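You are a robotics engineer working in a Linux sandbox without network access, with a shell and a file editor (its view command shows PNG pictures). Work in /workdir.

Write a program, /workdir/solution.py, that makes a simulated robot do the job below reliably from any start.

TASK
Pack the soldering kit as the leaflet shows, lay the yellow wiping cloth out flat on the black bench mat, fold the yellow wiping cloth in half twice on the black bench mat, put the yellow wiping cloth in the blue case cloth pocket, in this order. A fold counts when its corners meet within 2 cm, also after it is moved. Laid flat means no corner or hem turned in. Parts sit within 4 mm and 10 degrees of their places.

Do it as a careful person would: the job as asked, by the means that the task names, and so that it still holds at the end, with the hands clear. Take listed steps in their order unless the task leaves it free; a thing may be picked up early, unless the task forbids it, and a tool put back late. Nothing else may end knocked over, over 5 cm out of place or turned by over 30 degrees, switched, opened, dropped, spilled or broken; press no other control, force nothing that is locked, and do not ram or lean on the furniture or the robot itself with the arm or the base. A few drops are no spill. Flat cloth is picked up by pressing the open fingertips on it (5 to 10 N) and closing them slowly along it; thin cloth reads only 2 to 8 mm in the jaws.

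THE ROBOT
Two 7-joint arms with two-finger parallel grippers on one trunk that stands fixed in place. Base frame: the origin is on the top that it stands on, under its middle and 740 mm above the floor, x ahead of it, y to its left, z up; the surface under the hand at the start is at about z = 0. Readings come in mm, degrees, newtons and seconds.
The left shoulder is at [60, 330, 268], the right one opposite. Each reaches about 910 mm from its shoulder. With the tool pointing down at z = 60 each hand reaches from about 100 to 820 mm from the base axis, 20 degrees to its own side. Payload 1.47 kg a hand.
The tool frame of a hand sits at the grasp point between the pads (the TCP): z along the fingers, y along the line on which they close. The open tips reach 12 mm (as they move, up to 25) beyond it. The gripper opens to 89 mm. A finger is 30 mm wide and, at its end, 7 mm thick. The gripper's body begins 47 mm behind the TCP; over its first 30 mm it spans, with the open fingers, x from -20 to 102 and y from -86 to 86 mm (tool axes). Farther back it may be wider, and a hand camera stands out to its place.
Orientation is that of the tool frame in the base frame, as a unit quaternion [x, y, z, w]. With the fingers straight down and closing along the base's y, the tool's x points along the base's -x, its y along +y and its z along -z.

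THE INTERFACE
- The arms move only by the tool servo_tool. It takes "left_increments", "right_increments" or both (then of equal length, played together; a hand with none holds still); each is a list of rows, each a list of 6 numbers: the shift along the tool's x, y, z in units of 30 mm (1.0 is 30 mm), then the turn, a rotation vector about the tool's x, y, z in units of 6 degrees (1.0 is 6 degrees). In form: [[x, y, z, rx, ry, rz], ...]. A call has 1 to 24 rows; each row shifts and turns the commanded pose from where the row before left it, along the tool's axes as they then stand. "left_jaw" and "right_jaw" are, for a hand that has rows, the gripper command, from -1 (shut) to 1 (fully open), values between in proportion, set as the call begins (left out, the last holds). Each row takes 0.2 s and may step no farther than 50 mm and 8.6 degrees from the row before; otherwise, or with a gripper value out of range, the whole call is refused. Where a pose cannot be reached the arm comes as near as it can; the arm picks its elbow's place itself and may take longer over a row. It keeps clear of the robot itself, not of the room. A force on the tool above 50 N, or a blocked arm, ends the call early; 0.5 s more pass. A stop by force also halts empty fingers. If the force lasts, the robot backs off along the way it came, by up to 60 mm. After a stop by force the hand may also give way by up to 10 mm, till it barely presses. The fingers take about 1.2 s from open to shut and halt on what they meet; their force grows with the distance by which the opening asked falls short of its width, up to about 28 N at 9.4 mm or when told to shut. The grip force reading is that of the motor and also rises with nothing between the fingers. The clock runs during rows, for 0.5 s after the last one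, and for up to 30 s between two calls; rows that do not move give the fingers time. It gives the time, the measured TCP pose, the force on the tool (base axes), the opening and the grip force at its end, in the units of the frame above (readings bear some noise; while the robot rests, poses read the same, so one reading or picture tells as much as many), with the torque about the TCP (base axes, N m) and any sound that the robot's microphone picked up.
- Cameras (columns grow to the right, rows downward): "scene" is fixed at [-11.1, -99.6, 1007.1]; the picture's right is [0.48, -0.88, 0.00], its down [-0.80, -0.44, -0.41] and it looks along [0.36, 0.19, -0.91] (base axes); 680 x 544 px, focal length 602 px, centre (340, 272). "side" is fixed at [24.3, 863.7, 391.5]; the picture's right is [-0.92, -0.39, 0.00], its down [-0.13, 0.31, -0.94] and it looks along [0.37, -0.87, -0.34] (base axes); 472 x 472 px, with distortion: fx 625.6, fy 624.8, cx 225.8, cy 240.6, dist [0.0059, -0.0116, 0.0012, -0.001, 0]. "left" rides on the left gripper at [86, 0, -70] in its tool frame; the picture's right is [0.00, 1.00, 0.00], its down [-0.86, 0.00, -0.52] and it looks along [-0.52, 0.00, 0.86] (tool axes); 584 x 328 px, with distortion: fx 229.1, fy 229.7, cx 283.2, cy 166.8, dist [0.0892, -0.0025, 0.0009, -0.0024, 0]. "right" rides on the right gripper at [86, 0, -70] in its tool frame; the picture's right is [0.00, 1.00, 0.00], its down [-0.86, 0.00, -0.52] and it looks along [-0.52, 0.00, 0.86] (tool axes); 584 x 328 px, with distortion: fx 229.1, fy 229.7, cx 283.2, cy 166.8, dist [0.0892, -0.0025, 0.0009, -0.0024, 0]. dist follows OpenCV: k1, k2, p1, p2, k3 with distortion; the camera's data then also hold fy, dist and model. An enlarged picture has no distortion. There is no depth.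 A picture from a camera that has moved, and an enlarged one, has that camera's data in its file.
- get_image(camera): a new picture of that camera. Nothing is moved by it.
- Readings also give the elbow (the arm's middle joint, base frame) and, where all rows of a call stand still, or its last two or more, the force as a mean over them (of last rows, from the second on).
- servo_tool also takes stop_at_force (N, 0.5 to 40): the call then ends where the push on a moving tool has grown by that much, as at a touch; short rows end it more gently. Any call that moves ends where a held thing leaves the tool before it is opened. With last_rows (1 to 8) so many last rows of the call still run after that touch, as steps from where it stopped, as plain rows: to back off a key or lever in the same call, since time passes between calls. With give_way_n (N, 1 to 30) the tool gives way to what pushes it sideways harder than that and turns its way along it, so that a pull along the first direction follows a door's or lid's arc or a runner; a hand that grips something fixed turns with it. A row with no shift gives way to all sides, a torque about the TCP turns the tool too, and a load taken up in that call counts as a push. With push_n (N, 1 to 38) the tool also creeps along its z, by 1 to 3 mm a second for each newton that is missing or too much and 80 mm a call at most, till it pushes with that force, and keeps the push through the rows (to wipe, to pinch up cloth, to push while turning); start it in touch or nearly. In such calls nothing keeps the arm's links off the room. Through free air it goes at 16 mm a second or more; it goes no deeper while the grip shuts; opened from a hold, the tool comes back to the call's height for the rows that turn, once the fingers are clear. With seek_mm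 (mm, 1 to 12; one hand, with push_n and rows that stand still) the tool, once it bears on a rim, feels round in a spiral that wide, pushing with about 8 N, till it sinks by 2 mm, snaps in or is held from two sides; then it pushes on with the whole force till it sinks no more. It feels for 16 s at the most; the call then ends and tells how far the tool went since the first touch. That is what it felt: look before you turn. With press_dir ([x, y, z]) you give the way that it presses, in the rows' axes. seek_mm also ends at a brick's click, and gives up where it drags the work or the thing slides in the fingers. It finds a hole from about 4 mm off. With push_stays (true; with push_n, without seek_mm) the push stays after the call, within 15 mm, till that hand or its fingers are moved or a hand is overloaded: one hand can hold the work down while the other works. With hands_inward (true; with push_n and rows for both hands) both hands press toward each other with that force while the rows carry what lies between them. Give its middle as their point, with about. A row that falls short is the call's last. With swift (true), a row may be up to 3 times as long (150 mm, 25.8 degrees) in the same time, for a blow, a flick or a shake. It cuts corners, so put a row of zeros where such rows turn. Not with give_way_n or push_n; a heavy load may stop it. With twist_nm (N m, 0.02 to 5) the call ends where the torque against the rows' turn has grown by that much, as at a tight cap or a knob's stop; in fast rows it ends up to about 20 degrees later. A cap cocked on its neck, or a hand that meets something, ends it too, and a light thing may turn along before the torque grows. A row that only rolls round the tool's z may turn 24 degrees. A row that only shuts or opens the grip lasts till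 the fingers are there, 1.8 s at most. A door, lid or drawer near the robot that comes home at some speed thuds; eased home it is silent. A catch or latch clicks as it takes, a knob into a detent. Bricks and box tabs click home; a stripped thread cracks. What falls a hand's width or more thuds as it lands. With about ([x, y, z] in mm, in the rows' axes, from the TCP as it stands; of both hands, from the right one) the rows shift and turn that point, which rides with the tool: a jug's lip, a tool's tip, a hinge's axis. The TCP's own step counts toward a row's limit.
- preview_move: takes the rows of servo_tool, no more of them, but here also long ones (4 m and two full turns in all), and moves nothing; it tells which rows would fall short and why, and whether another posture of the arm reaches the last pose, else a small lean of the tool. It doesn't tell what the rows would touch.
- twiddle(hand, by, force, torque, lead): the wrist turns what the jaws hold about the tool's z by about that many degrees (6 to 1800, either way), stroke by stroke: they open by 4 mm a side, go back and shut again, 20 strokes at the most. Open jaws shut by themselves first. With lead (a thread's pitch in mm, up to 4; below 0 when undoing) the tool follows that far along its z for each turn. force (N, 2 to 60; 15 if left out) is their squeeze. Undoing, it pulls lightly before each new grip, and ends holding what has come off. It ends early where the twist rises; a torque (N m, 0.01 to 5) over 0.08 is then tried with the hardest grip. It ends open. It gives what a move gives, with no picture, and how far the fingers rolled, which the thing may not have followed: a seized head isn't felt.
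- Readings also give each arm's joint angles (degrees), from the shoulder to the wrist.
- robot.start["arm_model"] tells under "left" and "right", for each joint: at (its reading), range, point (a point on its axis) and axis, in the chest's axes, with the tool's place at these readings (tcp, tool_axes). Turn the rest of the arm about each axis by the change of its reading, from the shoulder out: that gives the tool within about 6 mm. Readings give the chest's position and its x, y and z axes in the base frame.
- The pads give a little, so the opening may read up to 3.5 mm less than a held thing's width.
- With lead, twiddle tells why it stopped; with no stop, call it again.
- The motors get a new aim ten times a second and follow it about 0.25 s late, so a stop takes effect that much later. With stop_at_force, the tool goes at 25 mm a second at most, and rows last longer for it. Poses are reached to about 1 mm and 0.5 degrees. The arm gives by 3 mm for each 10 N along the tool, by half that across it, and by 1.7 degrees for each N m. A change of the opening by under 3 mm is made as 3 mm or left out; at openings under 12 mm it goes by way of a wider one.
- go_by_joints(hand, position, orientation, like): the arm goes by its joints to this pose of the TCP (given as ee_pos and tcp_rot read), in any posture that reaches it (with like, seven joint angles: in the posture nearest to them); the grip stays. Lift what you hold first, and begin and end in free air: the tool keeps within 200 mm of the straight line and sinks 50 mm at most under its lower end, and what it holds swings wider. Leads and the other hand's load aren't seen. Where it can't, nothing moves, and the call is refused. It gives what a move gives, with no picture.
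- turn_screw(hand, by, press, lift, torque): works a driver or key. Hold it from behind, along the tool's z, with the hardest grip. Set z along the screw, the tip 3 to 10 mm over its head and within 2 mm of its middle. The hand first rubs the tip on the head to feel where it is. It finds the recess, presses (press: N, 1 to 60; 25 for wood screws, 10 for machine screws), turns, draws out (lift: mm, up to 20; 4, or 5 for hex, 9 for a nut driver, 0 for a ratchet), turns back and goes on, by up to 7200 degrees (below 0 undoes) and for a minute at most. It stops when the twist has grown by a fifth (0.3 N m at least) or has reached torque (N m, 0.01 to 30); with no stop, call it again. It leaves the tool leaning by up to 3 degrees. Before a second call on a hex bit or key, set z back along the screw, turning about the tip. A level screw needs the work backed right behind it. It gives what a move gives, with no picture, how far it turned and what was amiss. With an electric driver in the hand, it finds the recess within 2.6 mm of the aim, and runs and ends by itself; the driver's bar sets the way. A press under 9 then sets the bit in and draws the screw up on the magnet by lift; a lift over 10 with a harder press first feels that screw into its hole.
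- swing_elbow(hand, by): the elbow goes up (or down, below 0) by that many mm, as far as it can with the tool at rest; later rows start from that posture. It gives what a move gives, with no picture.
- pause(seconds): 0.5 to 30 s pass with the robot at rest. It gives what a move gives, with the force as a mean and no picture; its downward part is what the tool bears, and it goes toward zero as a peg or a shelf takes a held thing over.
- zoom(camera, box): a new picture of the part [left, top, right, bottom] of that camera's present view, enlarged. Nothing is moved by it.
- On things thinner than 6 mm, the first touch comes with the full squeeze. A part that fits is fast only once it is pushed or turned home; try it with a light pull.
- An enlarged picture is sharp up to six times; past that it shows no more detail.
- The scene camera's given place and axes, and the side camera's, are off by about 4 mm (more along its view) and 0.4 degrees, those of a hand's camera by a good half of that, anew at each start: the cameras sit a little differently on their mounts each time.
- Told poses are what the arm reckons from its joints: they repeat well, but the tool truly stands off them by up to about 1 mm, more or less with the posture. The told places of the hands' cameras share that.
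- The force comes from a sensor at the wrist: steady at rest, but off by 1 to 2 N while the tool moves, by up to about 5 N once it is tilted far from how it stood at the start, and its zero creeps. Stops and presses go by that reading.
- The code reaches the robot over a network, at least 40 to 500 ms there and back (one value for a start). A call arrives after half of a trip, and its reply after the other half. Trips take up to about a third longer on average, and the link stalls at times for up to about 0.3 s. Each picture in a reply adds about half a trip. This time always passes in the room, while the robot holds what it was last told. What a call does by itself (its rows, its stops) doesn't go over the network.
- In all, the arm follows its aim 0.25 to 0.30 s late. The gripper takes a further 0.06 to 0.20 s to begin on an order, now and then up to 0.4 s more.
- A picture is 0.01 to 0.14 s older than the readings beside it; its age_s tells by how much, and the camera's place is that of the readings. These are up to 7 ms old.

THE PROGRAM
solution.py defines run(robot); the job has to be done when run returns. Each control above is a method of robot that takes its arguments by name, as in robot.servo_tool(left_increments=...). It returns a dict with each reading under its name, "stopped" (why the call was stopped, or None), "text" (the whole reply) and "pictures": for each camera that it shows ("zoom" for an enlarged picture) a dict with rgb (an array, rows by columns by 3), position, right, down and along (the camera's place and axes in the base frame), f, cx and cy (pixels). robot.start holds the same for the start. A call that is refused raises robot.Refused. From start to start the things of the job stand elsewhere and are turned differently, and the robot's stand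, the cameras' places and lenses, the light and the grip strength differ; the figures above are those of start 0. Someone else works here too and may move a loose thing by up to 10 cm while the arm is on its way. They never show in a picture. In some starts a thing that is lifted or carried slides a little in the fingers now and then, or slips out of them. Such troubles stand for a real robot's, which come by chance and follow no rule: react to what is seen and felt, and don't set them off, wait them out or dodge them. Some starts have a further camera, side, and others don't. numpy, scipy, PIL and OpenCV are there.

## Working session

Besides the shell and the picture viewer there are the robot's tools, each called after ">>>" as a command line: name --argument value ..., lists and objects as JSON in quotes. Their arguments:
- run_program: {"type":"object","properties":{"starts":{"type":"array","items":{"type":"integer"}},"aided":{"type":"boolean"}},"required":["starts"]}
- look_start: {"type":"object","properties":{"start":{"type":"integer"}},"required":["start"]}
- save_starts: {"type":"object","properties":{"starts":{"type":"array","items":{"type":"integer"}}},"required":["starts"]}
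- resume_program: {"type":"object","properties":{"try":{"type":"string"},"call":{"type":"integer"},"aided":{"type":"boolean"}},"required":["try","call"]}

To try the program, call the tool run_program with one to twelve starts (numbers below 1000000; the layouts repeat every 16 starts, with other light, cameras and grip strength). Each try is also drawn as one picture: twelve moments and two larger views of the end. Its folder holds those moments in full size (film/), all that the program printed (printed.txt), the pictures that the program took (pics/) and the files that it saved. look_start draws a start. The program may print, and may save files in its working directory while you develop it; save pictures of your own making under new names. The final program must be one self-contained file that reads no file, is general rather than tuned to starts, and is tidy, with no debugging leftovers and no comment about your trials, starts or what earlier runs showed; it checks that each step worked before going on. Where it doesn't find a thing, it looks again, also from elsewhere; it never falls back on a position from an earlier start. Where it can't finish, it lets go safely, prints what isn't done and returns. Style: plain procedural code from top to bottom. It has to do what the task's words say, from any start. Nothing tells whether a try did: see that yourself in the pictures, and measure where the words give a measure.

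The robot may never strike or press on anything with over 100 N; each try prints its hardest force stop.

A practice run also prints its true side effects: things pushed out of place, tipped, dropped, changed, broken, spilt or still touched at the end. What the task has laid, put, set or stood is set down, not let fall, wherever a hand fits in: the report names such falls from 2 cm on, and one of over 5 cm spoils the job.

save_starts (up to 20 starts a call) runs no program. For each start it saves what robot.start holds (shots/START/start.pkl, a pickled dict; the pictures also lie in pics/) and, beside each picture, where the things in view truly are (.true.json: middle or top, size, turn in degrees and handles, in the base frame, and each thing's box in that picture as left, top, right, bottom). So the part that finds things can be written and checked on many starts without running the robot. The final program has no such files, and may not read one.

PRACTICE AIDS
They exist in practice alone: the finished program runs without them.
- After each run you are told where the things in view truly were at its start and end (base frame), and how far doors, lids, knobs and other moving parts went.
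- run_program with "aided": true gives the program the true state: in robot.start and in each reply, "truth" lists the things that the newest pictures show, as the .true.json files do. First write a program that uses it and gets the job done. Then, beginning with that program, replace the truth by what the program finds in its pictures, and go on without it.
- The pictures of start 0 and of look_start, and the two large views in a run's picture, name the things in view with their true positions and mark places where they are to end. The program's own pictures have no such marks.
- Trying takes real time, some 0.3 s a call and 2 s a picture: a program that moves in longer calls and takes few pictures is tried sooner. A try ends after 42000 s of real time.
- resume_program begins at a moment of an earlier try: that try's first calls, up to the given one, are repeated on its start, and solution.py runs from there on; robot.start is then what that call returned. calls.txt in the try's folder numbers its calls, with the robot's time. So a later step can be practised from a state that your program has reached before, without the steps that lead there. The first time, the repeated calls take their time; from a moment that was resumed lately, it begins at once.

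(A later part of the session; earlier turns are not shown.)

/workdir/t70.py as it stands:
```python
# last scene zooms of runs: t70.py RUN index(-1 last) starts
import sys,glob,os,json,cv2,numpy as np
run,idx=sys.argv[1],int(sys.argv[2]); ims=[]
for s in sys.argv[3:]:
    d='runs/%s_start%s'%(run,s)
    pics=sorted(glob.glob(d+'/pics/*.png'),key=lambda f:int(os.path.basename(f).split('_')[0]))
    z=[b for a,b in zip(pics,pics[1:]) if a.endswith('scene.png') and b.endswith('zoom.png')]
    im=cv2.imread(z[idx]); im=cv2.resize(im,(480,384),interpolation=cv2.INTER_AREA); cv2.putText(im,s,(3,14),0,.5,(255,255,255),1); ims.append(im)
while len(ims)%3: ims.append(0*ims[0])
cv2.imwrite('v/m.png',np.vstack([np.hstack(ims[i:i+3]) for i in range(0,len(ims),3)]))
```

>>> run_program --starts '[5217,5239,5257,5276,5280,5298,5315,5333,5352,5371,5389,5407]'

```text
start 5217: the program ran to its end; ended at 1070 s after 751 calls; force stops 0; side effects: none; picture: runs/063_start5217/film.png
truly, at the start (base frame, mm): orange gas can middle [440.0, -15.0, 55.0], turned 139.0 degrees; heat gel bottle middle [247.0, -41.0, 40.0], turned -171.0 degrees; red fitting brush middle [275.0, 75.0, 13.0], turned -90.0 degrees; blue fitting brush middle [287.0, 25.0, 13.0], turned -93.0 degrees; small flux tin middle [424.0, 114.0, 18.0], turned -41.0 degrees; green solder reel middle [228.0, 134.0, 23.0], turned 167.0 degrees; red tape spool middle [327.0, 138.0, 14.0], turned 10.0 degrees; brown abrasive block middle [147.0, 41.0, 15.0], turned 78.0 degrees; small olive box middle [148.0, 140.0, 16.0], turned -98.0 degrees; yellow wiping cloth middle [303.0, -232.0, 9.0], its own corners [[169.0, -156.0, 3.0], [162.0, -336.0, 1.0], [434.0, -363.0, 1.0], [440.0, -128.0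, 3.0]], 64% lying open; black bench mat top [323.0, 0.0, 2.0], turned 90.0 degrees; blue case cloth pocket top [431.0, 330.0, 4.0], turned 90.0 degrees; soldering kit leaflet middle [595.0, -10.0, 133.0], turned -90.0 degrees; yellow pipe tail middle [363.0, -386.0, 49.0], turned 90.0 degrees; blue pipe tail middle [311.0, -386.0, 49.0], turned 90.0 degrees; blue soldering case middle [345.0, 330.0, 19.0], turned -90.0 degrees
truly, at the end (base frame, mm): orange gas can middle [314.0, 404.0, 57.0], turned 137.0 degrees; heat gel bottle middle [314.0, 342.0, 42.0], turned -172.0 degrees; red fitting brush middle [314.0, 293.0, 64.0], turned -179.0 degrees; blue fitting brush middle [314.0, 249.0, 64.0], turned -179.0 degrees; small flux tin middle [252.0, 400.0, 20.0], turned -41.0 degrees; green solder reel middle [251.0, 326.0, 25.0], turned -158.0 degrees; red tape spool middle [254.0, 257.0, 16.0], turned 12.0 degrees; brown abrasive block middle [195.0, 378.0, 17.0], turned 90.0 degrees; small olive box middle [196.0, 276.0, 18.0], turned -90.0 degrees; yellow wiping cloth middle [425.0, 328.0, 11.0], its own corners [[488.0, 259.0, 21.0], [483.0, 251.0, 5.0], [490.0, 244.0, 5.0], [504.0, 259.0, 12.0]], 26% lying open; black bench mat top [323.0, 0.0, 2.0], turned 90.0 degrees; blue case cloth pocket top [431.0, 330.0, 4.0], turned 90.0 degrees; manifold leaflet middle [509.0, -670.0, 133.0], turned -90.0 degrees; push-fit stop end middle [194.0, -553.0, 15.0], turned 90.0 degrees; blue pipe tail middle [311.0, -386.0, 49.0], turned 90.0 degrees; yellow pipe tail middle [363.0, -386.0, 49.0], turned 90.0 degrees

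start 5239: the program ran to its end; ended at 788 s after 427 calls; force stops 0; side effects: none; picture: runs/063_start5239/film.png
truly, at the start (base frame, mm): orange gas can middle [412.0, 37.0, 55.0], turned 143.0 degrees; heat gel bottle middle [316.0, 139.0, 40.0], turned -6.0 degrees; red fitting brush middle [275.0, 75.0, 13.0], turned -90.0 degrees; blue fitting brush middle [299.0, 27.0, 13.0], turned -87.0 degrees; small flux tin middle [343.0, -44.0, 18.0], turned 78.0 degrees; green solder reel middle [194.0, 127.0, 23.0], turned 86.0 degrees; red tape spool middle [417.0, 113.0, 14.0], turned -161.0 degrees; brown abrasive block middle [213.0, -64.0, 15.0], turned -103.0 degrees; small olive box middle [252.0, 148.0, 16.0], turned -88.0 degrees; yellow wiping cloth middle [321.0, -236.0, 10.0], its own corners [[188.0, -158.0, 3.0], [180.0, -338.0, 1.0], [453.0, -365.0, 1.0], [459.0, -132.0, 3.0]], 64% lying open; black bench mat top [322.0, 0.0, 2.0], turned 90.0 degrees; blue case cloth pocket top [431.0, 330.0, 4.0], turned 90.0 degrees; blue soldering case middle [345.0, 330.0, 19.0], turned -90.0 degrees; soldering kit leaflet middle [595.0, -10.0, 133.0], turned -90.0 degrees; yellow pipe tail middle [363.0, -386.0, 49.0], turned 90.0 degrees; blue pipe tail middle [311.0, -386.0, 49.0], turned 90.0 degrees
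truly, at the end (base frame, mm): orange gas can middle [314.0, 405.0, 57.0], turned 143.0 degrees; heat gel bottle middle [315.0, 344.0, 42.0], turned -6.0 degrees; red fitting brush middle [315.0, 291.0, 64.0], turned 179.0 degrees; blue fitting brush middle [314.0, 248.0, 64.0], turned -179.0 degrees; small flux tin middle [253.0, 400.0, 20.0], turned 79.0 degrees; green solder reel middle [252.0, 327.0, 25.0], turned 86.0 degrees; red tape spool middle [253.0, 258.0, 16.0], turned -165.0 degrees; brown abrasive block middle [195.0, 379.0, 17.0], turned -90.0 degrees; small olive box middle [195.0, 276.0, 18.0], turned -90.0 degrees; yellow wiping cloth middle [429.0, 316.0, 11.0], its own corners [[504.0, 255.0, 15.0], [497.0, 239.0, 5.0], [501.0, 236.0, 6.0], [496.0, 243.0, 16.0]], 26% lying open; black bench mat top [322.0, 0.0, 2.0], turned 90.0 degrees; blue case cloth pocket top [431.0, 330.0, 4.0], turned 90.0 degrees; manifold leaflet middle [509.0, -670.0, 133.0], turned -90.0 degrees; new cartridge middle [205.0, 665.0, 30.0], turned 90.0 degrees; blue pipe tail middle [311.0, -386.0, 49.0], turned 90.0 degrees; yellow pipe tail middle [363.0, -386.0, 49.0], turned 90.0 degrees

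start 5257: the program ran to its end; ended at 695 s after 437 calls; force stops 0; side effects: none; picture: runs/063_start5257/film.png
truly, at the start (base frame, mm): orange gas can middle [422.0, 76.0, 55.0], turned -108.0 degrees; heat gel bottle middle [442.0, 143.0, 40.0], turned -30.0 degrees; red fitting brush middle [272.0, 73.0, 13.0], turned -88.0 degrees; blue fitting brush middle [283.0, 17.0, 13.0], turned -102.0 degrees; small flux tin middle [434.0, -56.0, 18.0], turned -84.0 degrees; green solder reel middle [345.0, 158.0, 23.0], turned -143.0 degrees; red tape spool middle [342.0, -101.0, 14.0], turned 2.0 degrees; brown abrasive block middle [157.0, -32.0, 15.0], turned 14.0 degrees; small olive box middle [204.0, 136.0, 16.0], turned -97.0 degrees; yellow wiping cloth middle [309.0, -221.0, 6.0], its own corners [[175.0, -148.0, 3.0], [168.0, -327.0, 1.0], [441.0, -354.0, 1.0], [446.0, -119.0, 4.0]], 64% lying open; black bench mat top [322.0, 0.0, 2.0], turned 90.0 degrees; blue case cloth pocket top [431.0, 330.0, 4.0], turned 90.0 degrees; soldering kit leaflet middle [595.0, -10.0, 133.0], turned -90.0 degrees; yellow pipe tail middle [363.0, -386.0, 49.0], turned 90.0 degrees; blue pipe tail middle [311.0, -386.0, 49.0], turned 90.0 degrees; blue soldering case middle [345.0, 330.0, 19.0], turned -90.0 degrees
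truly, at the end (base frame, mm): orange gas can middle [314.0, 405.0, 57.0], turned -110.0 degrees; heat gel bottle middle [315.0, 344.0, 42.0], turned -30.0 degrees; red fitting brush middle [315.0, 292.0, 64.0], turned -179.0 degrees; blue fitting brush middle [315.0, 247.0, 64.0], turned -176.0 degrees; small flux tin middle [253.0, 401.0, 20.0], turned -84.0 degrees; green solder reel middle [252.0, 326.0, 25.0], turned -142.0 degrees; red tape spool middle [252.0, 258.0, 16.0], turned 9.0 degrees; brown abrasive block middle [196.0, 378.0, 17.0], turned 90.0 degrees; small olive box middle [196.0, 276.0, 18.0], turned -90.0 degrees; yellow wiping cloth middle [425.0, 325.0, 12.0], its own corners [[494.0, 256.0, 16.0], [484.0, 247.0, 5.0], [492.0, 244.0, 5.0], [491.0, 251.0, 11.0]], 24% lying open; black bench mat top [322.0, 0.0, 2.0], turned 90.0 degrees; blue case cloth pocket top [431.0, 330.0, 4.0], turned 90.0 degrees; manifold leaflet middle [509.0, -670.0, 133.0], turned -90.0 degrees; new cartridge middle [205.0, 665.0, 30.0], turned 90.0 degrees; push-fit stop end middle [194.0, -553.0, 15.0], turned 90.0 degrees; blue pipe tail middle [311.0, -386.0, 49.0], turned 90.0 degrees

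start 5276: the program ran to its end; ended at 715 s after 431 calls; force stops 0; side effects: none; picture: runs/063_start5276/film.png
truly, at the start (base frame, mm): orange gas can middle [455.0, -57.0, 55.0], turned 147.0 degrees; heat gel bottle middle [426.0, 22.0, 40.0], turned 18.0 degrees; red fitting brush middle [281.0, 63.0, 13.0], turned -71.0 degrees; blue fitting brush middle [280.0, 0.0, 13.0], turned -90.0 degrees; small flux tin middle [353.0, -80.0, 18.0], turned 10.0 degrees; green solder reel middle [382.0, 130.0, 23.0], turned -97.0 degrees; red tape spool middle [153.0, -70.0, 14.0], turned 13.0 degrees; brown abrasive block middle [244.0, -71.0, 15.0], turned 41.0 degrees; small olive box middle [214.0, 135.0, 16.0], turned -163.0 degrees; yellow wiping cloth middle [309.0, -221.0, 6.0], its own corners [[175.0, -148.0, 3.0], [168.0, -327.0, 1.0], [441.0, -354.0, 1.0], [446.0, -119.0, 4.0]], 64% lying open; black bench mat top [322.0, 0.0, 2.0], turned 90.0 degrees; blue case cloth pocket top [431.0, 330.0, 4.0], turned 90.0 degrees; soldering kit leaflet middle [595.0, -10.0, 133.0], turned -90.0 degrees; blue soldering case middle [345.0, 330.0, 19.0], turned -90.0 degrees; yellow pipe tail middle [363.0, -386.0, 49.0], turned 90.0 degrees; blue pipe tail middle [311.0, -386.0, 49.0], turned 90.0 degrees
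truly, at the end (base frame, mm): orange gas can middle [315.0, 404.0, 57.0], turned 148.0 degrees; heat gel bottle middle [315.0, 343.0, 42.0], turned 17.0 degrees; red fitting brush middle [316.0, 291.0, 64.0], turned 178.0 degrees; blue fitting brush middle [315.0, 247.0, 64.0], turned 176.0 degrees; small flux tin middle [253.0, 400.0, 20.0], turned 11.0 degrees; green solder reel middle [253.0, 326.0, 25.0], turned -97.0 degrees; red tape spool middle [252.0, 258.0, 16.0], turned 31.0 degrees; brown abrasive block middle [196.0, 379.0, 17.0], turned 90.0 degrees; small olive box middle [195.0, 275.0, 18.0], turned -90.0 degrees; yellow wiping cloth middle [426.0, 326.0, 11.0], its own corners [[497.0, 252.0, 15.0], [498.0, 259.0, 5.0], [503.0, 257.0, 6.0], [494.0, 252.0, 11.0]], 24% lying open; black bench mat top [322.0, 0.0, 2.0], turned 90.0 degrees; blue case cloth pocket top [431.0, 330.0, 4.0], turned 90.0 degrees; manifold leaflet middle [509.0, -670.0, 133.0], turned -90.0 degrees; new cartridge middle [205.0, 665.0, 30.0], turned 90.0 degrees; push-fit stop end middle [194.0, -553.0, 15.0], turned 90.0 degrees; blue pipe tail middle [311.0, -386.0, 49.0], turned 90.0 degrees

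start 5280: the program ran to its end; ended at 1448 s after 730 calls; force stops 0; side effects: none; picture: runs/063_start5280/film.png
truly, at the start (base frame, mm): orange gas can middle [416.0, -84.0, 55.0], turned -84.0 degrees; heat gel bottle middle [418.0, 152.0, 40.0], turned -45.0 degrees; red fitting brush middle [262.0, 80.0, 13.0], turned -93.0 degrees; blue fitting brush middle [235.0, 25.0, 13.0], turned -85.0 degrees; small flux tin middle [388.0, 42.0, 18.0], turned 101.0 degrees; green solder reel middle [335.0, 143.0, 23.0], turned 116.0 degrees; red tape spool middle [408.0, -26.0, 14.0], turned -177.0 degrees; brown abrasive block middle [288.0, -53.0, 15.0], turned -81.0 degrees; small olive box middle [221.0, 145.0, 16.0], turned 37.0 degrees; yellow wiping cloth middle [309.0, -221.0, 6.0], its own corners [[175.0, -148.0, 3.0], [168.0, -327.0, 1.0], [441.0, -354.0, 1.0], [446.0, -119.0, 4.0]], 64% lying open; black bench mat top [322.0, 0.0, 2.0], turned 90.0 degrees; blue case cloth pocket top [431.0, 330.0, 4.0], turned 90.0 degrees; soldering kit leaflet middle [595.0, -10.0, 133.0], turned -90.0 degrees; blue soldering case middle [345.0, 330.0, 19.0], turned -90.0 degrees; yellow pipe tail middle [363.0, -386.0, 49.0], turned 90.0 degrees; blue pipe tail middle [311.0, -386.0, 49.0], turned 90.0 degrees
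truly, at the end (base frame, mm): orange gas can middle [314.0, 404.0, 57.0], turned -83.0 degrees; heat gel bottle middle [315.0, 344.0, 42.0], turned -45.0 degrees; red fitting brush middle [315.0, 291.0, 64.0], turned -179.0 degrees; blue fitting brush middle [316.0, 249.0, 64.0], turned -157.0 degrees; small flux tin middle [252.0, 400.0, 20.0], turned 103.0 degrees; green solder reel middle [252.0, 326.0, 25.0], turned 116.0 degrees; red tape spool middle [252.0, 258.0, 16.0], turned -164.0 degrees; brown abrasive block middle [196.0, 378.0, 17.0], turned -91.0 degrees; small olive box middle [196.0, 275.0, 18.0], turned 90.0 degrees; yellow wiping cloth middle [419.0, 330.0, 12.0], its own corners [[486.0, 248.0, 15.0], [481.0, 256.0, 5.0], [484.0, 254.0, 7.0], [481.0, 248.0, 10.0]], 24% lying open; black bench mat top [322.0, 0.0, 2.0], turned 90.0 degrees; blue case cloth pocket top [431.0, 330.0, 4.0], turned 90.0 degrees; manifold leaflet middle [509.0, -670.0, 133.0], turned -90.0 degrees; blue pipe tail middle [311.0, -386.0, 49.0], turned 90.0 degrees; pressure reducer leaflet middle [468.0, 805.0, 133.0], turned -90.0 degrees; yellow pipe tail middle [363.0, -386.0, 49.0], turned 90.0 degrees

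start 5298: the program ran to its end; ended at 752 s after 416 calls; force stops 0; side effects: none; picture: runs/063_start5298/film.png
truly, at the start (base frame, mm): orange gas can middle [353.0, -46.0, 55.0], turned 63.0 degrees; heat gel bottle middle [300.0, 157.0, 40.0], turned 151.0 degrees; red fitting brush middle [269.0, 68.0, 13.0], turned -103.0 degrees; blue fitting brush middle [240.0, -13.0, 13.0], turned -92.0 degrees; small flux tin middle [386.0, 68.0, 18.0], turned -91.0 degrees; green solder reel middle [393.0, 159.0, 23.0], turned 167.0 degrees; red tape spool middle [424.0, -3.0, 14.0], turned -36.0 degrees; brown abrasive block middle [174.0, -62.0, 15.0], turned -7.0 degrees; small olive box middle [197.0, 145.0, 16.0], turned -27.0 degrees; yellow wiping cloth middle [309.0, -221.0, 6.0], its own corners [[175.0, -148.0, 3.0], [167.0, -327.0, 1.0], [441.0, -354.0, 1.0], [446.0, -120.0, 4.0]], 64% lying open; black bench mat top [322.0, 0.0, 2.0], turned 90.0 degrees; blue case cloth pocket top [431.0, 330.0, 4.0], turned 90.0 degrees; blue soldering case middle [345.0, 330.0, 19.0], turned -90.0 degrees; soldering kit leaflet middle [595.0, -10.0, 133.0], turned -90.0 degrees; yellow pipe tail middle [363.0, -386.0, 49.0], turned 90.0 degrees; blue pipe tail middle [311.0, -386.0, 49.0], turned 90.0 degrees
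truly, at the end (base frame, mm): orange gas can middle [315.0, 405.0, 57.0], turned 64.0 degrees; heat gel bottle middle [314.0, 342.0, 42.0], turned 151.0 degrees; red fitting brush middle [315.0, 292.0, 64.0], turned 176.0 degrees; blue fitting brush middle [316.0, 248.0, 64.0], turned 178.0 degrees; small flux tin middle [253.0, 400.0, 20.0], turned -92.0 degrees; green solder reel middle [252.0, 326.0, 25.0], turned 170.0 degrees; red tape spool middle [253.0, 257.0, 16.0], turned -23.0 degrees; brown abrasive block middle [196.0, 378.0, 17.0], turned -89.0 degrees; small olive box middle [196.0, 276.0, 18.0], turned -90.0 degrees; yellow wiping cloth middle [421.0, 327.0, 11.0], its own corners [[490.0, 251.0, 13.0], [485.0, 252.0, 5.0], [489.0, 249.0, 6.0], [485.0, 252.0, 11.0]], 25% lying open; black bench mat top [322.0, 0.0, 2.0], turned 90.0 degrees; blue case cloth pocket top [432.0, 330.0, 4.0], turned 90.0 degrees; manifold leaflet middle [509.0, -670.0, 133.0], turned -90.0 degrees; blue pipe tail middle [311.0, -386.0, 49.0], turned 90.0 degrees; pressure reducer leaflet middle [469.0, 805.0, 133.0], turned -90.0 degrees; yellow pipe tail middle [363.0, -386.0, 49.0], turned 90.0 degrees

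start 5315: the program ran to its end; ended at 1045 s after 656 calls; force stops 0; side effects: none; picture: runs/063_start5315/film.png
truly, at the start (base frame, mm): orange gas can middle [390.0, 126.0, 55.0], turned 40.0 degrees; heat gel bottle middle [376.0, 191.0, 40.0], turned 178.0 degrees; red fitting brush middle [274.0, 161.0, 13.0], turned -105.0 degrees; blue fitting brush middle [270.0, 102.0, 13.0], turned -94.0 degrees; small flux tin middle [361.0, 23.0, 18.0], turned -59.0 degrees; green solder reel middle [417.0, 265.0, 23.0], turned 90.0 degrees; red tape spool middle [172.0, 187.0, 14.0], turned -177.0 degrees; brown abrasive block middle [213.0, 31.0, 15.0], turned -50.0 degrees; small olive box middle [217.0, 251.0, 16.0], turned -154.0 degrees; yellow wiping cloth middle [257.0, -123.0, 10.0], its own corners [[124.0, -45.0, 1.0], [117.0, -227.0, 1.0], [390.0, -250.0, 1.0], [392.0, -16.0, 3.0]], 64% lying open; black bench mat top [322.0, 100.0, 2.0], turned 90.0 degrees; blue case cloth pocket top [431.0, 430.0, 4.0], turned 90.0 degrees; soldering kit leaflet middle [595.0, 90.0, 133.0], turned -90.0 degrees; blue soldering case middle [345.0, 430.0, 19.0], turned -90.0 degrees; yellow pipe tail middle [363.0, -286.0, 49.0], turned 90.0 degrees; blue pipe tail middle [311.0, -286.0, 49.0], turned 90.0 degrees
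truly, at the end (base frame, mm): orange gas can middle [315.0, 505.0, 57.0], turned 42.0 degrees; heat gel bottle middle [315.0, 442.0, 42.0], turned 176.0 degrees; red fitting brush middle [315.0, 392.0, 64.0], turned -180.0 degrees; blue fitting brush middle [316.0, 348.0, 64.0], turned -177.0 degrees; small flux tin middle [253.0, 500.0, 20.0], turned -58.0 degrees; green solder reel middle [253.0, 425.0, 25.0], turned 89.0 degrees; red tape spool middle [253.0, 357.0, 16.0], turned -115.0 degrees; brown abrasive block middle [196.0, 477.0, 17.0], turned -90.0 degrees; small olive box middle [196.0, 374.0, 18.0], turned -90.0 degrees; yellow wiping cloth middle [424.0, 430.0, 12.0], its own corners [[494.0, 360.0, 17.0], [487.0, 355.0, 5.0], [498.0, 359.0, 5.0], [492.0, 357.0, 10.0]], 24% lying open; black bench mat top [322.0, 100.0, 2.0], turned 90.0 degrees; blue case cloth pocket top [432.0, 430.0, 4.0], turned 90.0 degrees; manifold leaflet middle [509.0, -570.0, 133.0], turned -90.0 degrees; yellow valve handle middle [188.0, -610.0, 10.0], turned -99.0 degrees; blue soldering case middle [346.0, 430.0, 19.0], turned -90.0 degrees; push-fit stop end middle [194.0, -453.0, 15.0], turned 90.0 degrees

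start 5333: the program ran to its end; ended at 850 s after 468 calls; force stops 0; side effects: none; picture: runs/063_start5333/film.png
truly, at the start (base frame, mm): orange gas can middle [144.0, -132.0, 54.0], turned -35.0 degrees; heat gel bottle middle [379.0, -120.0, 40.0], turned -20.0 degrees; red fitting brush middle [277.0, -82.0, 13.0], turned -87.0 degrees; blue fitting brush middle [264.0, -140.0, 13.0], turned -89.0 degrees; small flux tin middle [361.0, -231.0, 18.0], turned -56.0 degrees; green solder reel middle [396.0, -12.0, 23.0], turned 59.0 degrees; red tape spool middle [308.0, -8.0, 14.0], turned 142.0 degrees; brown abrasive block middle [266.0, -235.0, 15.0], turned 95.0 degrees; small olive box middle [193.0, 25.0, 16.0], turned -14.0 degrees; yellow wiping cloth middle [296.0, -385.0, 9.0], its own corners [[164.0, -305.0, 3.0], [154.0, -486.0, 1.0], [426.0, -516.0, 1.0], [434.0, -282.0, 3.0]], 64% lying open; black bench mat top [323.0, -150.0, 2.0], turned 90.0 degrees; blue case cloth pocket top [431.0, 180.0, 4.0], turned 90.0 degrees; yellow pipe tail middle [363.0, -536.0, 49.0], turned 90.0 degrees; soldering kit leaflet middle [595.0, -160.0, 133.0], turned -90.0 degrees; blue pipe tail middle [311.0, -536.0, 49.0], turned 90.0 degrees; red pipe tail middle [259.0, -536.0, 49.0], turned 90.0 degrees
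truly, at the end (base frame, mm): orange gas can middle [315.0, 255.0, 57.0], turned -43.0 degrees; heat gel bottle middle [315.0, 193.0, 42.0], turned -20.0 degrees; red fitting brush middle [316.0, 142.0, 64.0], turned -179.0 degrees; blue fitting brush middle [315.0, 97.0, 64.0], turned 178.0 degrees; small flux tin middle [252.0, 250.0, 20.0], turned -54.0 degrees; green solder reel middle [252.0, 176.0, 25.0], turned 59.0 degrees; red tape spool middle [253.0, 108.0, 16.0], turned 130.0 degrees; brown abrasive block middle [195.0, 228.0, 17.0], turned 90.0 degrees; small olive box middle [196.0, 124.0, 18.0], turned -90.0 degrees; yellow wiping cloth middle [426.0, 173.0, 12.0], its own corners [[497.0, 105.0, 17.0], [497.0, 101.0, 5.0], [502.0, 103.0, 5.0], [495.0, 102.0, 11.0]], 24% lying open; black bench mat top [323.0, -150.0, 2.0], turned 90.0 degrees; blue case cloth pocket top [432.0, 180.0, 4.0], turned 90.0 degrees; pressure reducer leaflet middle [469.0, 655.0, 133.0], turned -90.0 degrees; blue pipe tail middle [311.0, -536.0, 49.0], turned 90.0 degrees; yellow pipe tail middle [363.0, -536.0, 49.0], turned 90.0 degrees; red pipe tail middle [259.0, -536.0, 49.0], turned 90.0 degrees

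start 5352: the program ran to its end; ended at 694 s after 448 calls; force stops 1, the hardest at 50 N; side effects: none; picture: runs/063_start5352/film.png
truly, at the start (base frame, mm): orange gas can middle [393.0, 208.0, 55.0], turned 156.0 degrees; heat gel bottle middle [258.0, 232.0, 40.0], turned -124.0 degrees; red fitting brush middle [275.0, 175.0, 13.0], turned -90.0 degrees; blue fitting brush middle [279.0, 135.0, 13.0], turned -90.0 degrees; small flux tin middle [440.0, 26.0, 18.0], turned -74.0 degrees; green solder reel middle [411.0, 129.0, 23.0], turned -109.0 degrees; red tape spool middle [297.0, 6.0, 14.0], turned -52.0 degrees; brown abrasive block middle [185.0, 56.0, 15.0], turned 13.0 degrees; small olive box middle [153.0, 169.0, 16.0], turned -138.0 degrees; yellow wiping cloth middle [261.0, -132.0, 9.0], its own corners [[128.0, -57.0, 1.0], [123.0, -240.0, 1.0], [396.0, -259.0, 1.0], [395.0, -24.0, 3.0]], 63% lying open; black bench mat top [323.0, 100.0, 2.0], turned 90.0 degrees; blue case cloth pocket top [431.0, 430.0, 4.0], turned 90.0 degrees; soldering kit leaflet middle [595.0, 90.0, 133.0], turned -90.0 degrees; blue soldering case middle [345.0, 430.0, 19.0], turned -90.0 degrees; yellow pipe tail middle [363.0, -286.0, 49.0], turned 90.0 degrees; blue pipe tail middle [311.0, -286.0, 49.0], turned 90.0 degrees
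truly, at the end (base frame, mm): orange gas can middle [316.0, 504.0, 57.0], turned 154.0 degrees; heat gel bottle middle [314.0, 442.0, 42.0], turned -123.0 degrees; red fitting brush middle [315.0, 391.0, 64.0], turned 178.0 degrees; blue fitting brush middle [315.0, 348.0, 64.0], turned -158.0 degrees; small flux tin middle [253.0, 500.0, 20.0], turned -75.0 degrees; green solder reel middle [253.0, 426.0, 25.0], turned -108.0 degrees; red tape spool middle [253.0, 357.0, 16.0], turned -47.0 degrees; brown abrasive block middle [196.0, 478.0, 17.0], turned 90.0 degrees; small olive box middle [195.0, 375.0, 18.0], turned 90.0 degrees; yellow wiping cloth middle [425.0, 428.0, 12.0], its own corners [[494.0, 354.0, 17.0], [496.0, 364.0, 5.0], [505.0, 362.0, 5.0], [496.0, 355.0, 9.0]], 24% lying open; black bench mat top [323.0, 100.0, 2.0], turned 90.0 degrees; blue case cloth pocket top [432.0, 430.0, 4.0], turned 90.0 degrees; manifold leaflet middle [509.0, -570.0, 133.0], turned -90.0 degrees; yellow valve handle middle [188.0, -610.0, 10.0], turned -99.0 degrees; blue soldering case middle [345.0, 430.0, 19.0], turned -90.0 degrees; new cartridge middle [205.0, 765.0, 30.0], turned 90.0 degrees

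start 5371: the program ran to its end; ended at 875 s after 504 calls; force stops 0; side effects: none; picture: runs/063_start5371/film.png
truly, at the start (base frame, mm): orange gas can middle [417.0, -236.0, 55.0], turned -126.0 degrees; heat gel bottle middle [177.0, -150.0, 40.0], turned 168.0 degrees; red fitting brush middle [275.0, -120.0, 13.0], turned -89.0 degrees; blue fitting brush middle [278.0, -178.0, 13.0], turned -83.0 degrees; small flux tin middle [385.0, -163.0, 18.0], turned 90.0 degrees; green solder reel middle [430.0, -90.0, 23.0], turned 159.0 degrees; red tape spool middle [346.0, -257.0, 14.0], turned 71.0 degrees; brown abrasive block middle [208.0, -238.0, 15.0], turned 170.0 degrees; small olive box middle [268.0, -49.0, 16.0], turned -135.0 degrees; yellow wiping cloth middle [309.0, -421.0, 6.0], its own corners [[175.0, -348.0, 3.0], [167.0, -527.0, 1.0], [441.0, -554.0, 1.0], [446.0, -320.0, 4.0]], 64% lying open; black bench mat top [322.0, -200.0, 2.0], turned 90.0 degrees; blue case cloth pocket top [431.0, 130.0, 4.0], turned 90.0 degrees; yellow pipe tail middle [363.0, -586.0, 49.0], turned 90.0 degrees; blue pipe tail middle [311.0, -586.0, 49.0], turned 90.0 degrees; red pipe tail middle [259.0, -586.0, 49.0], turned 90.0 degrees; green pipe tail middle [207.0, -586.0, 49.0], turned 90.0 degrees
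truly, at the end (base frame, mm): orange gas can middle [316.0, 205.0, 57.0], turned -127.0 degrees; heat gel bottle middle [314.0, 143.0, 42.0], turned 168.0 degrees; red fitting brush middle [315.0, 92.0, 64.0], turned -135.0 degrees; blue fitting brush middle [315.0, 48.0, 64.0], turned -179.0 degrees; small flux tin middle [251.0, 200.0, 20.0], turned 91.0 degrees; green solder reel middle [253.0, 126.0, 25.0], turned 160.0 degrees; red tape spool middle [253.0, 56.0, 16.0], turned 74.0 degrees; brown abrasive block middle [196.0, 178.0, 17.0], turned 89.0 degrees; small olive box middle [197.0, 74.0, 18.0], turned -89.0 degrees; yellow wiping cloth middle [423.0, 133.0, 13.0], its own corners [[496.0, 59.0, 16.0], [489.0, 66.0, 5.0], [492.0, 62.0, 7.0], [490.0, 58.0, 9.0]], 22% lying open; black bench mat top [322.0, -200.0, 2.0], turned 90.0 degrees; blue case cloth pocket top [432.0, 130.0, 4.0], turned 90.0 degrees; pressure reducer leaflet middle [469.0, 605.0, 133.0], turned -90.0 degrees; blue pipe tail middle [311.0, -586.0, 49.0], turned 90.0 degrees; yellow pipe tail middle [363.0, -586.0, 49.0], turned 90.0 degrees; red pipe tail middle [259.0, -586.0, 49.0], turned 90.0 degrees

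start 5389: the program ran to its end; ended at 872 s after 442 calls; force stops 0; side effects: none; picture: runs/063_start5389/film.png
truly, at the start (base frame, mm): orange gas can middle [250.0, 136.0, 55.0], turned -14.0 degrees; heat gel bottle middle [410.0, 127.0, 40.0], turned 23.0 degrees; red fitting brush middle [288.0, 69.0, 13.0], turned -89.0 degrees; blue fitting brush middle [286.0, -2.0, 13.0], turned -90.0 degrees; small flux tin middle [402.0, 57.0, 18.0], turned -2.0 degrees; green solder reel middle [356.0, -70.0, 23.0], turned 85.0 degrees; red tape spool middle [153.0, 45.0, 14.0], turned 54.0 degrees; brown abrasive block middle [247.0, -91.0, 15.0], turned -33.0 degrees; small olive box middle [165.0, 146.0, 16.0], turned -16.0 degrees; yellow wiping cloth middle [339.0, -221.0, 10.0], its own corners [[208.0, -139.0, 3.0], [196.0, -319.0, 1.0], [468.0, -352.0, 1.0], [479.0, -119.0, 3.0]], 64% lying open; black bench mat top [322.0, 0.0, 2.0], turned 90.0 degrees; blue case cloth pocket top [431.0, 330.0, 4.0], turned 90.0 degrees; blue soldering case middle [345.0, 330.0, 19.0], turned -90.0 degrees; soldering kit leaflet middle [595.0, -10.0, 133.0], turned -90.0 degrees; yellow pipe tail middle [363.0, -386.0, 49.0], turned 90.0 degrees; blue pipe tail middle [311.0, -386.0, 49.0], turned 90.0 degrees
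truly, at the end (base frame, mm): orange gas can middle [315.0, 404.0, 57.0], turned -14.0 degrees; heat gel bottle middle [314.0, 343.0, 42.0], turned 22.0 degrees; red fitting brush middle [314.0, 290.0, 64.0], turned 177.0 degrees; blue fitting brush middle [315.0, 247.0, 64.0], turned 178.0 degrees; small flux tin middle [251.0, 399.0, 20.0], turned -3.0 degrees; green solder reel middle [253.0, 325.0, 25.0], turned 85.0 degrees; red tape spool middle [253.0, 255.0, 16.0], turned 49.0 degrees; brown abrasive block middle [196.0, 378.0, 17.0], turned -90.0 degrees; small olive box middle [195.0, 276.0, 18.0], turned -90.0 degrees; yellow wiping cloth middle [424.0, 330.0, 12.0], its own corners [[493.0, 258.0, 18.0], [495.0, 260.0, 5.0], [503.0, 261.0, 5.0], [492.0, 257.0, 12.0]], 25% lying open; black bench mat top [322.0, 0.0, 2.0], turned 90.0 degrees; blue case cloth pocket top [431.0, 329.0, 4.0], turned 90.0 degrees; manifold leaflet middle [509.0, -670.0, 133.0], turned -90.0 degrees; new cartridge middle [205.0, 665.0, 30.0], turned 90.0 degrees; pressure reducer leaflet middle [468.0, 805.0, 133.0], turned -90.0 degrees; blue pipe tail middle [311.0, -386.0, 49.0], turned 90.0 degrees

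start 5407: the program ran to its end; ended at 792 s after 424 calls; force stops 0; side effects: none; picture: runs/063_start5407/film.png
truly, at the start (base frame, mm): orange gas can middle [439.0, -145.0, 55.0], turned 21.0 degrees; heat gel bottle middle [458.0, 14.0, 40.0], turned 153.0 degrees; red fitting brush middle [272.0, -26.0, 13.0], turned -97.0 degrees; blue fitting brush middle [237.0, -79.0, 13.0], turned -85.0 degrees; small flux tin middle [353.0, -159.0, 18.0], turned -89.0 degrees; green solder reel middle [388.0, -37.0, 23.0], turned -59.0 degrees; red tape spool middle [203.0, 37.0, 14.0], turned -10.0 degrees; brown abrasive block middle [301.0, 50.0, 15.0], turned -175.0 degrees; small olive box middle [260.0, -192.0, 16.0], turned -12.0 degrees; yellow wiping cloth middle [309.0, -321.0, 6.0], its own corners [[175.0, -248.0, 3.0], [168.0, -427.0, 1.0], [441.0, -454.0, 1.0], [446.0, -219.0, 4.0]], 64% lying open; black bench mat top [323.0, -100.0, 2.0], turned 90.0 degrees; blue case cloth pocket top [431.0, 230.0, 4.0], turned 90.0 degrees; yellow pipe tail middle [363.0, -486.0, 49.0], turned 90.0 degrees; soldering kit leaflet middle [595.0, -110.0, 133.0], turned -90.0 degrees; blue pipe tail middle [311.0, -486.0, 49.0], turned 90.0 degrees; red pipe tail middle [259.0, -486.0, 49.0], turned 90.0 degrees
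truly, at the end (base frame, mm): orange gas can middle [316.0, 304.0, 57.0], turned 21.0 degrees; heat gel bottle middle [315.0, 243.0, 42.0], turned 154.0 degrees; red fitting brush middle [315.0, 192.0, 64.0], turned 179.0 degrees; blue fitting brush middle [316.0, 147.0, 64.0], turned 179.0 degrees; small flux tin middle [252.0, 299.0, 20.0], turned -90.0 degrees; green solder reel middle [253.0, 227.0, 25.0], turned -60.0 degrees; red tape spool middle [253.0, 158.0, 16.0], turned 3.0 degrees; brown abrasive block middle [196.0, 279.0, 17.0], turned 89.0 degrees; small olive box middle [196.0, 174.0, 18.0], turned -90.0 degrees; yellow wiping cloth middle [425.0, 230.0, 11.0], its own corners [[497.0, 154.0, 15.0], [494.0, 162.0, 5.0], [498.0, 160.0, 7.0], [492.0, 151.0, 8.0]], 25% lying open; black bench mat top [323.0, -100.0, 2.0], turned 90.0 degrees; blue case cloth pocket top [431.0, 230.0, 4.0], turned 90.0 degrees; blue pipe tail middle [311.0, -486.0, 49.0], turned 90.0 degrees; yellow pipe tail middle [363.0, -486.0, 49.0], turned 90.0 degrees; red pipe tail middle [259.0, -486.0, 49.0], turned 90.0 degrees; white pipe liner middle [311.0, -534.0, 17.0], turned 90.0 degrees
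```

```bash
cd /workdir && cat > r063.py <<'E'
import numpy as np, itertools, glob, os
E={5217:[[488,259,21],[483,251,5],[490,244,5],[504,259,12]],5239:[[504,255,15],[497,239,5],[501,236,6],[496,243,16]],5257:[[494,256,16],[484,247,5],[492,244,5],[491,251,11]],5276:[[497,252,15],[498,259,5],[503,257,6],[494,252,11]],5280:[[486,248,15],[481,256,5],[484,254,7],[481,248,10]],5298:[[490,251,13],[485,252,5],[489,249,6],[485,252,11]],5315:[[494,360,17],[487,355,5],[498,359,5],[492,357,10]],5333:[[497,105,17],[497,101,5],[502,103,5],[495,102,11]],5352:[[494,354,17],[496,364,5],[505,362,5],[496,355,9]],5371:[[496,59,16],[489,66,5],[492,62,7],[490,58,9]],5389:[[493,258,18],[495,260,5],[503,261,5],[492,257,12]],5407:[[497,154,15],[494,162,5],[498,160,7],[492,151,8]]}
for s,c in E.items():
    c=np.array(c); d='runs/063_start%d'%s
    pics=sorted(glob.glob(d+'/pics/*.png'),key=lambda f:int(os.path.basename(f).split('_')[0]))
    z=[int(os.path.basename(b).split('_')[0]) for a,b in zip(pics,pics[1:]) if a.endswith('scene.png') and b.endswith('zoom.png')]
    print(s,'max %.1f (plan %.1f)'%tuple(max(np.linalg.norm((a-b)[:n]) for a,b in itertools.combinations(c,2)) for n in (3,2)),'A',c[0]-c[1],'C',c[2]-c[1],'D',c[3]-c[1],np.diff(z[-8:]),z[-1],repr(open(d+'/printed.txt').read()[-120:]))
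E
python3 r063.py; python3 t70.py 063 -1 5217 5239 5257 5276 5280 5298 5315 5333 5352 5371 5389 5407
```

```text
5217 max 23.5 (plan 22.5) A [ 5  8 16] C [ 7 -7  0] D [21  8  7] [652  12  28  24  48  30] 804 ''
5239 max 21.2 (plan 19.2) A [ 7 16 10] C [ 4 -3  1] D [-1  4 11] [316  12  27  25  51  31] 472 ''
5257 max 17.4 (plan 13.5) A [10  9 11] C [ 8 -3  0] D [7 4 6] [326  12  27  26  49  33] 480 ''
5276 max 12.2 (plan 10.3) A [-1 -7 10] C [ 5 -2  1] D [-4 -7  6] [300  12  28  14  25  49  32] 467 ''
5280 max 13.7 (plan 9.4) A [ 5 -8 10] C [ 3 -2  2] D [ 0 -8  5] [618  12  26  14  24  48  33] 782 ''
5298 max 9.5 (plan 5.1) A [ 5 -1  8] C [ 4 -3  1] D [0 0 6] [309  14  28  25  49  31] 463 ''
5315 max 14.8 (plan 11.7) A [ 7  5 12] C [11  4  0] D [5 2 5] [551  11  27  24  48  31] 701 ''
5333 max 13.2 (plan 7.1) A [ 0  4 12] C [5 2 0] D [-2  1  6] [348  12  27  14  25  50  31] 516 ''
5352 max 18.1 (plan 13.6) A [ -2 -10  12] C [ 9 -2  0] D [ 0 -9  4] [324  12  11  27  25  49  32] 490 ''
5371 max 14.8 (plan 9.9) A [ 7 -7 11] C [ 3 -4  2] D [ 1 -8  4] [378  13  27  14  25  48  33] 550 ''
5389 max 16.7 (plan 11.7) A [-2 -2 13] C [8 1 0] D [-3 -3  7] [318  13  27  14  25  49  32] 485 ''
5407 max 13.2 (plan 11.2) A [ 3 -8 10] C [ 4 -2  2] D [ -2 -11   3] [294  12  27  14  25  49  31] 465 ''
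```

View /workdir/v/m.png

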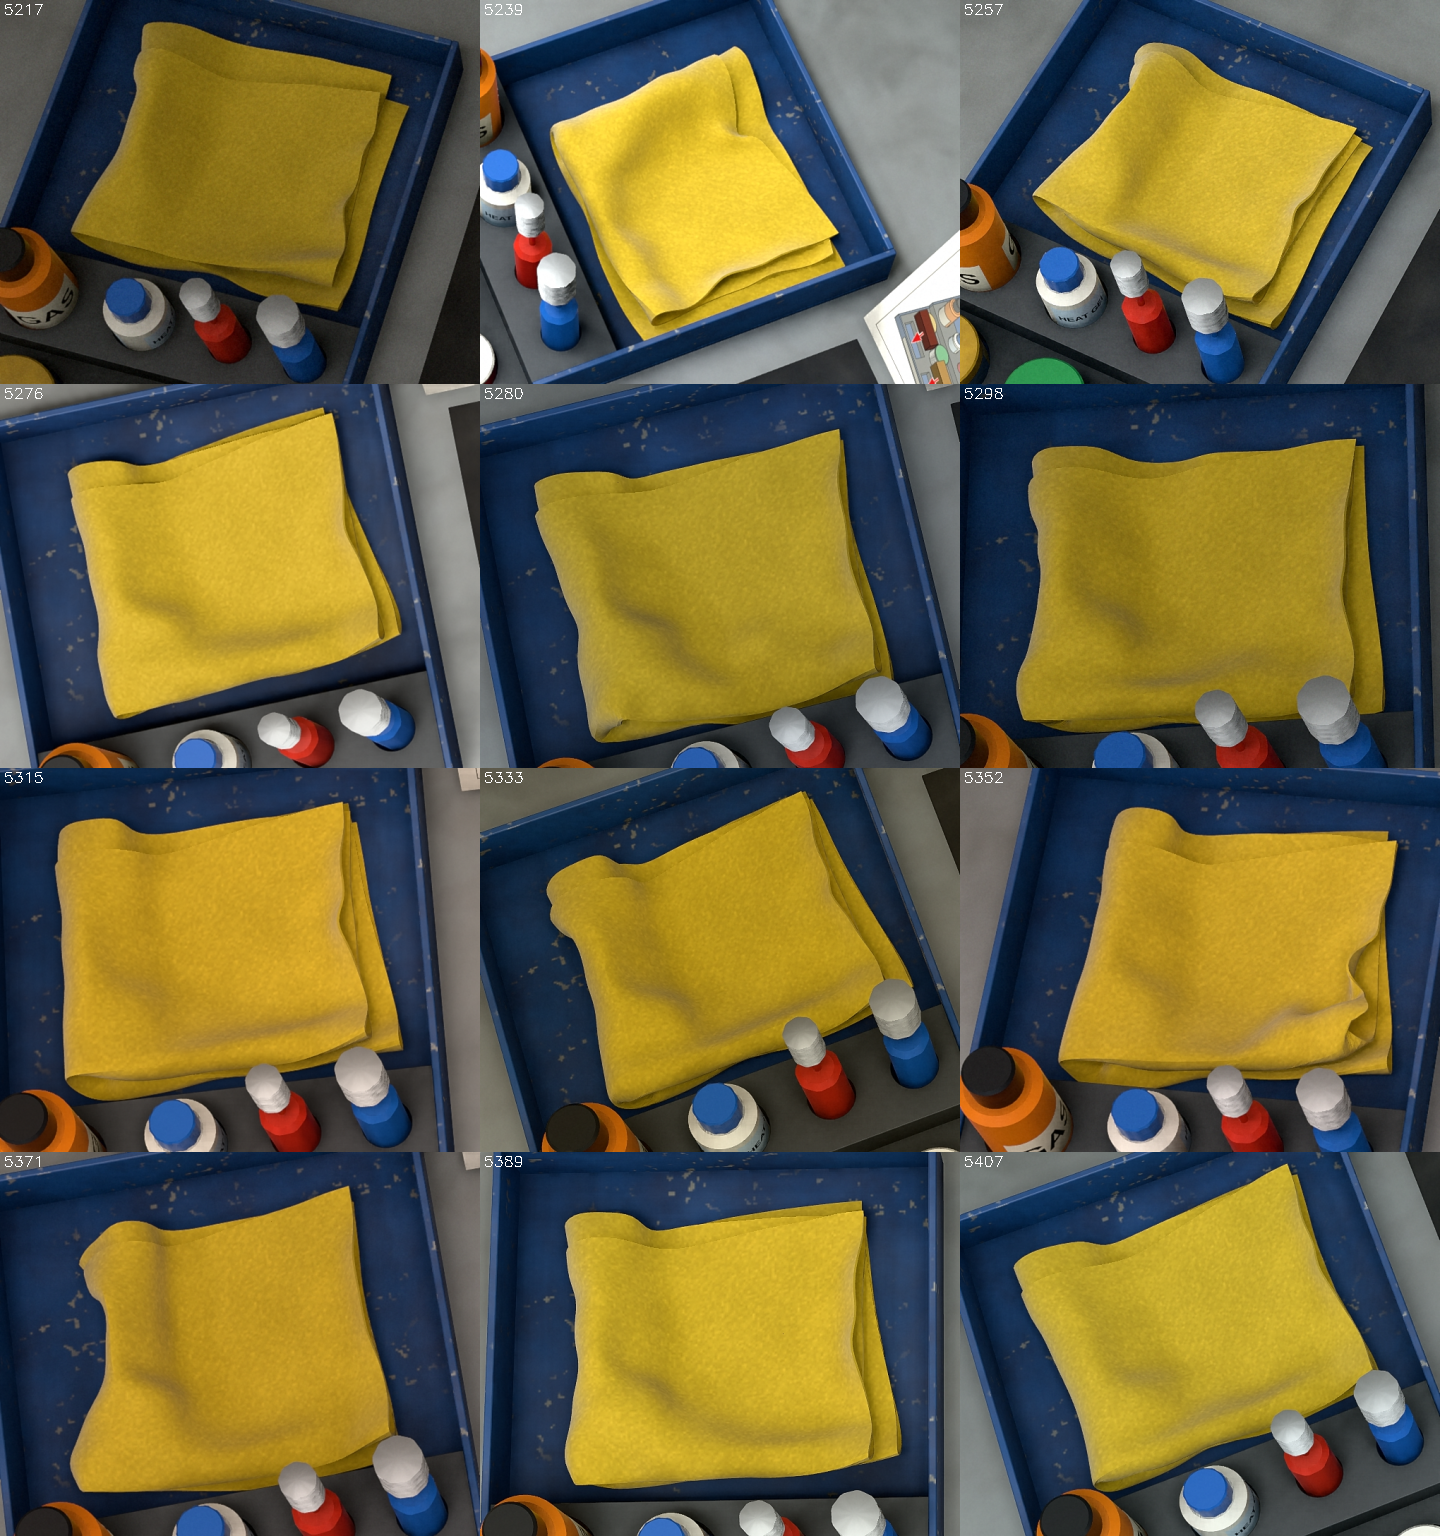

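```bash
cd /workdir; S="5217 5239 5257 5276 5280 5298 5315 5333 5352 5371 5389 5407"; python3 t70.py 063 -4 $S; cp v/m.png v/m_flat.png; python3 t70.py 063 -3 $S; cp v/m.png v/m_f1.png; python3 t70.py 063 -2 $S; cp v/m.png v/m_f2.png
```

```text
(no output)
```

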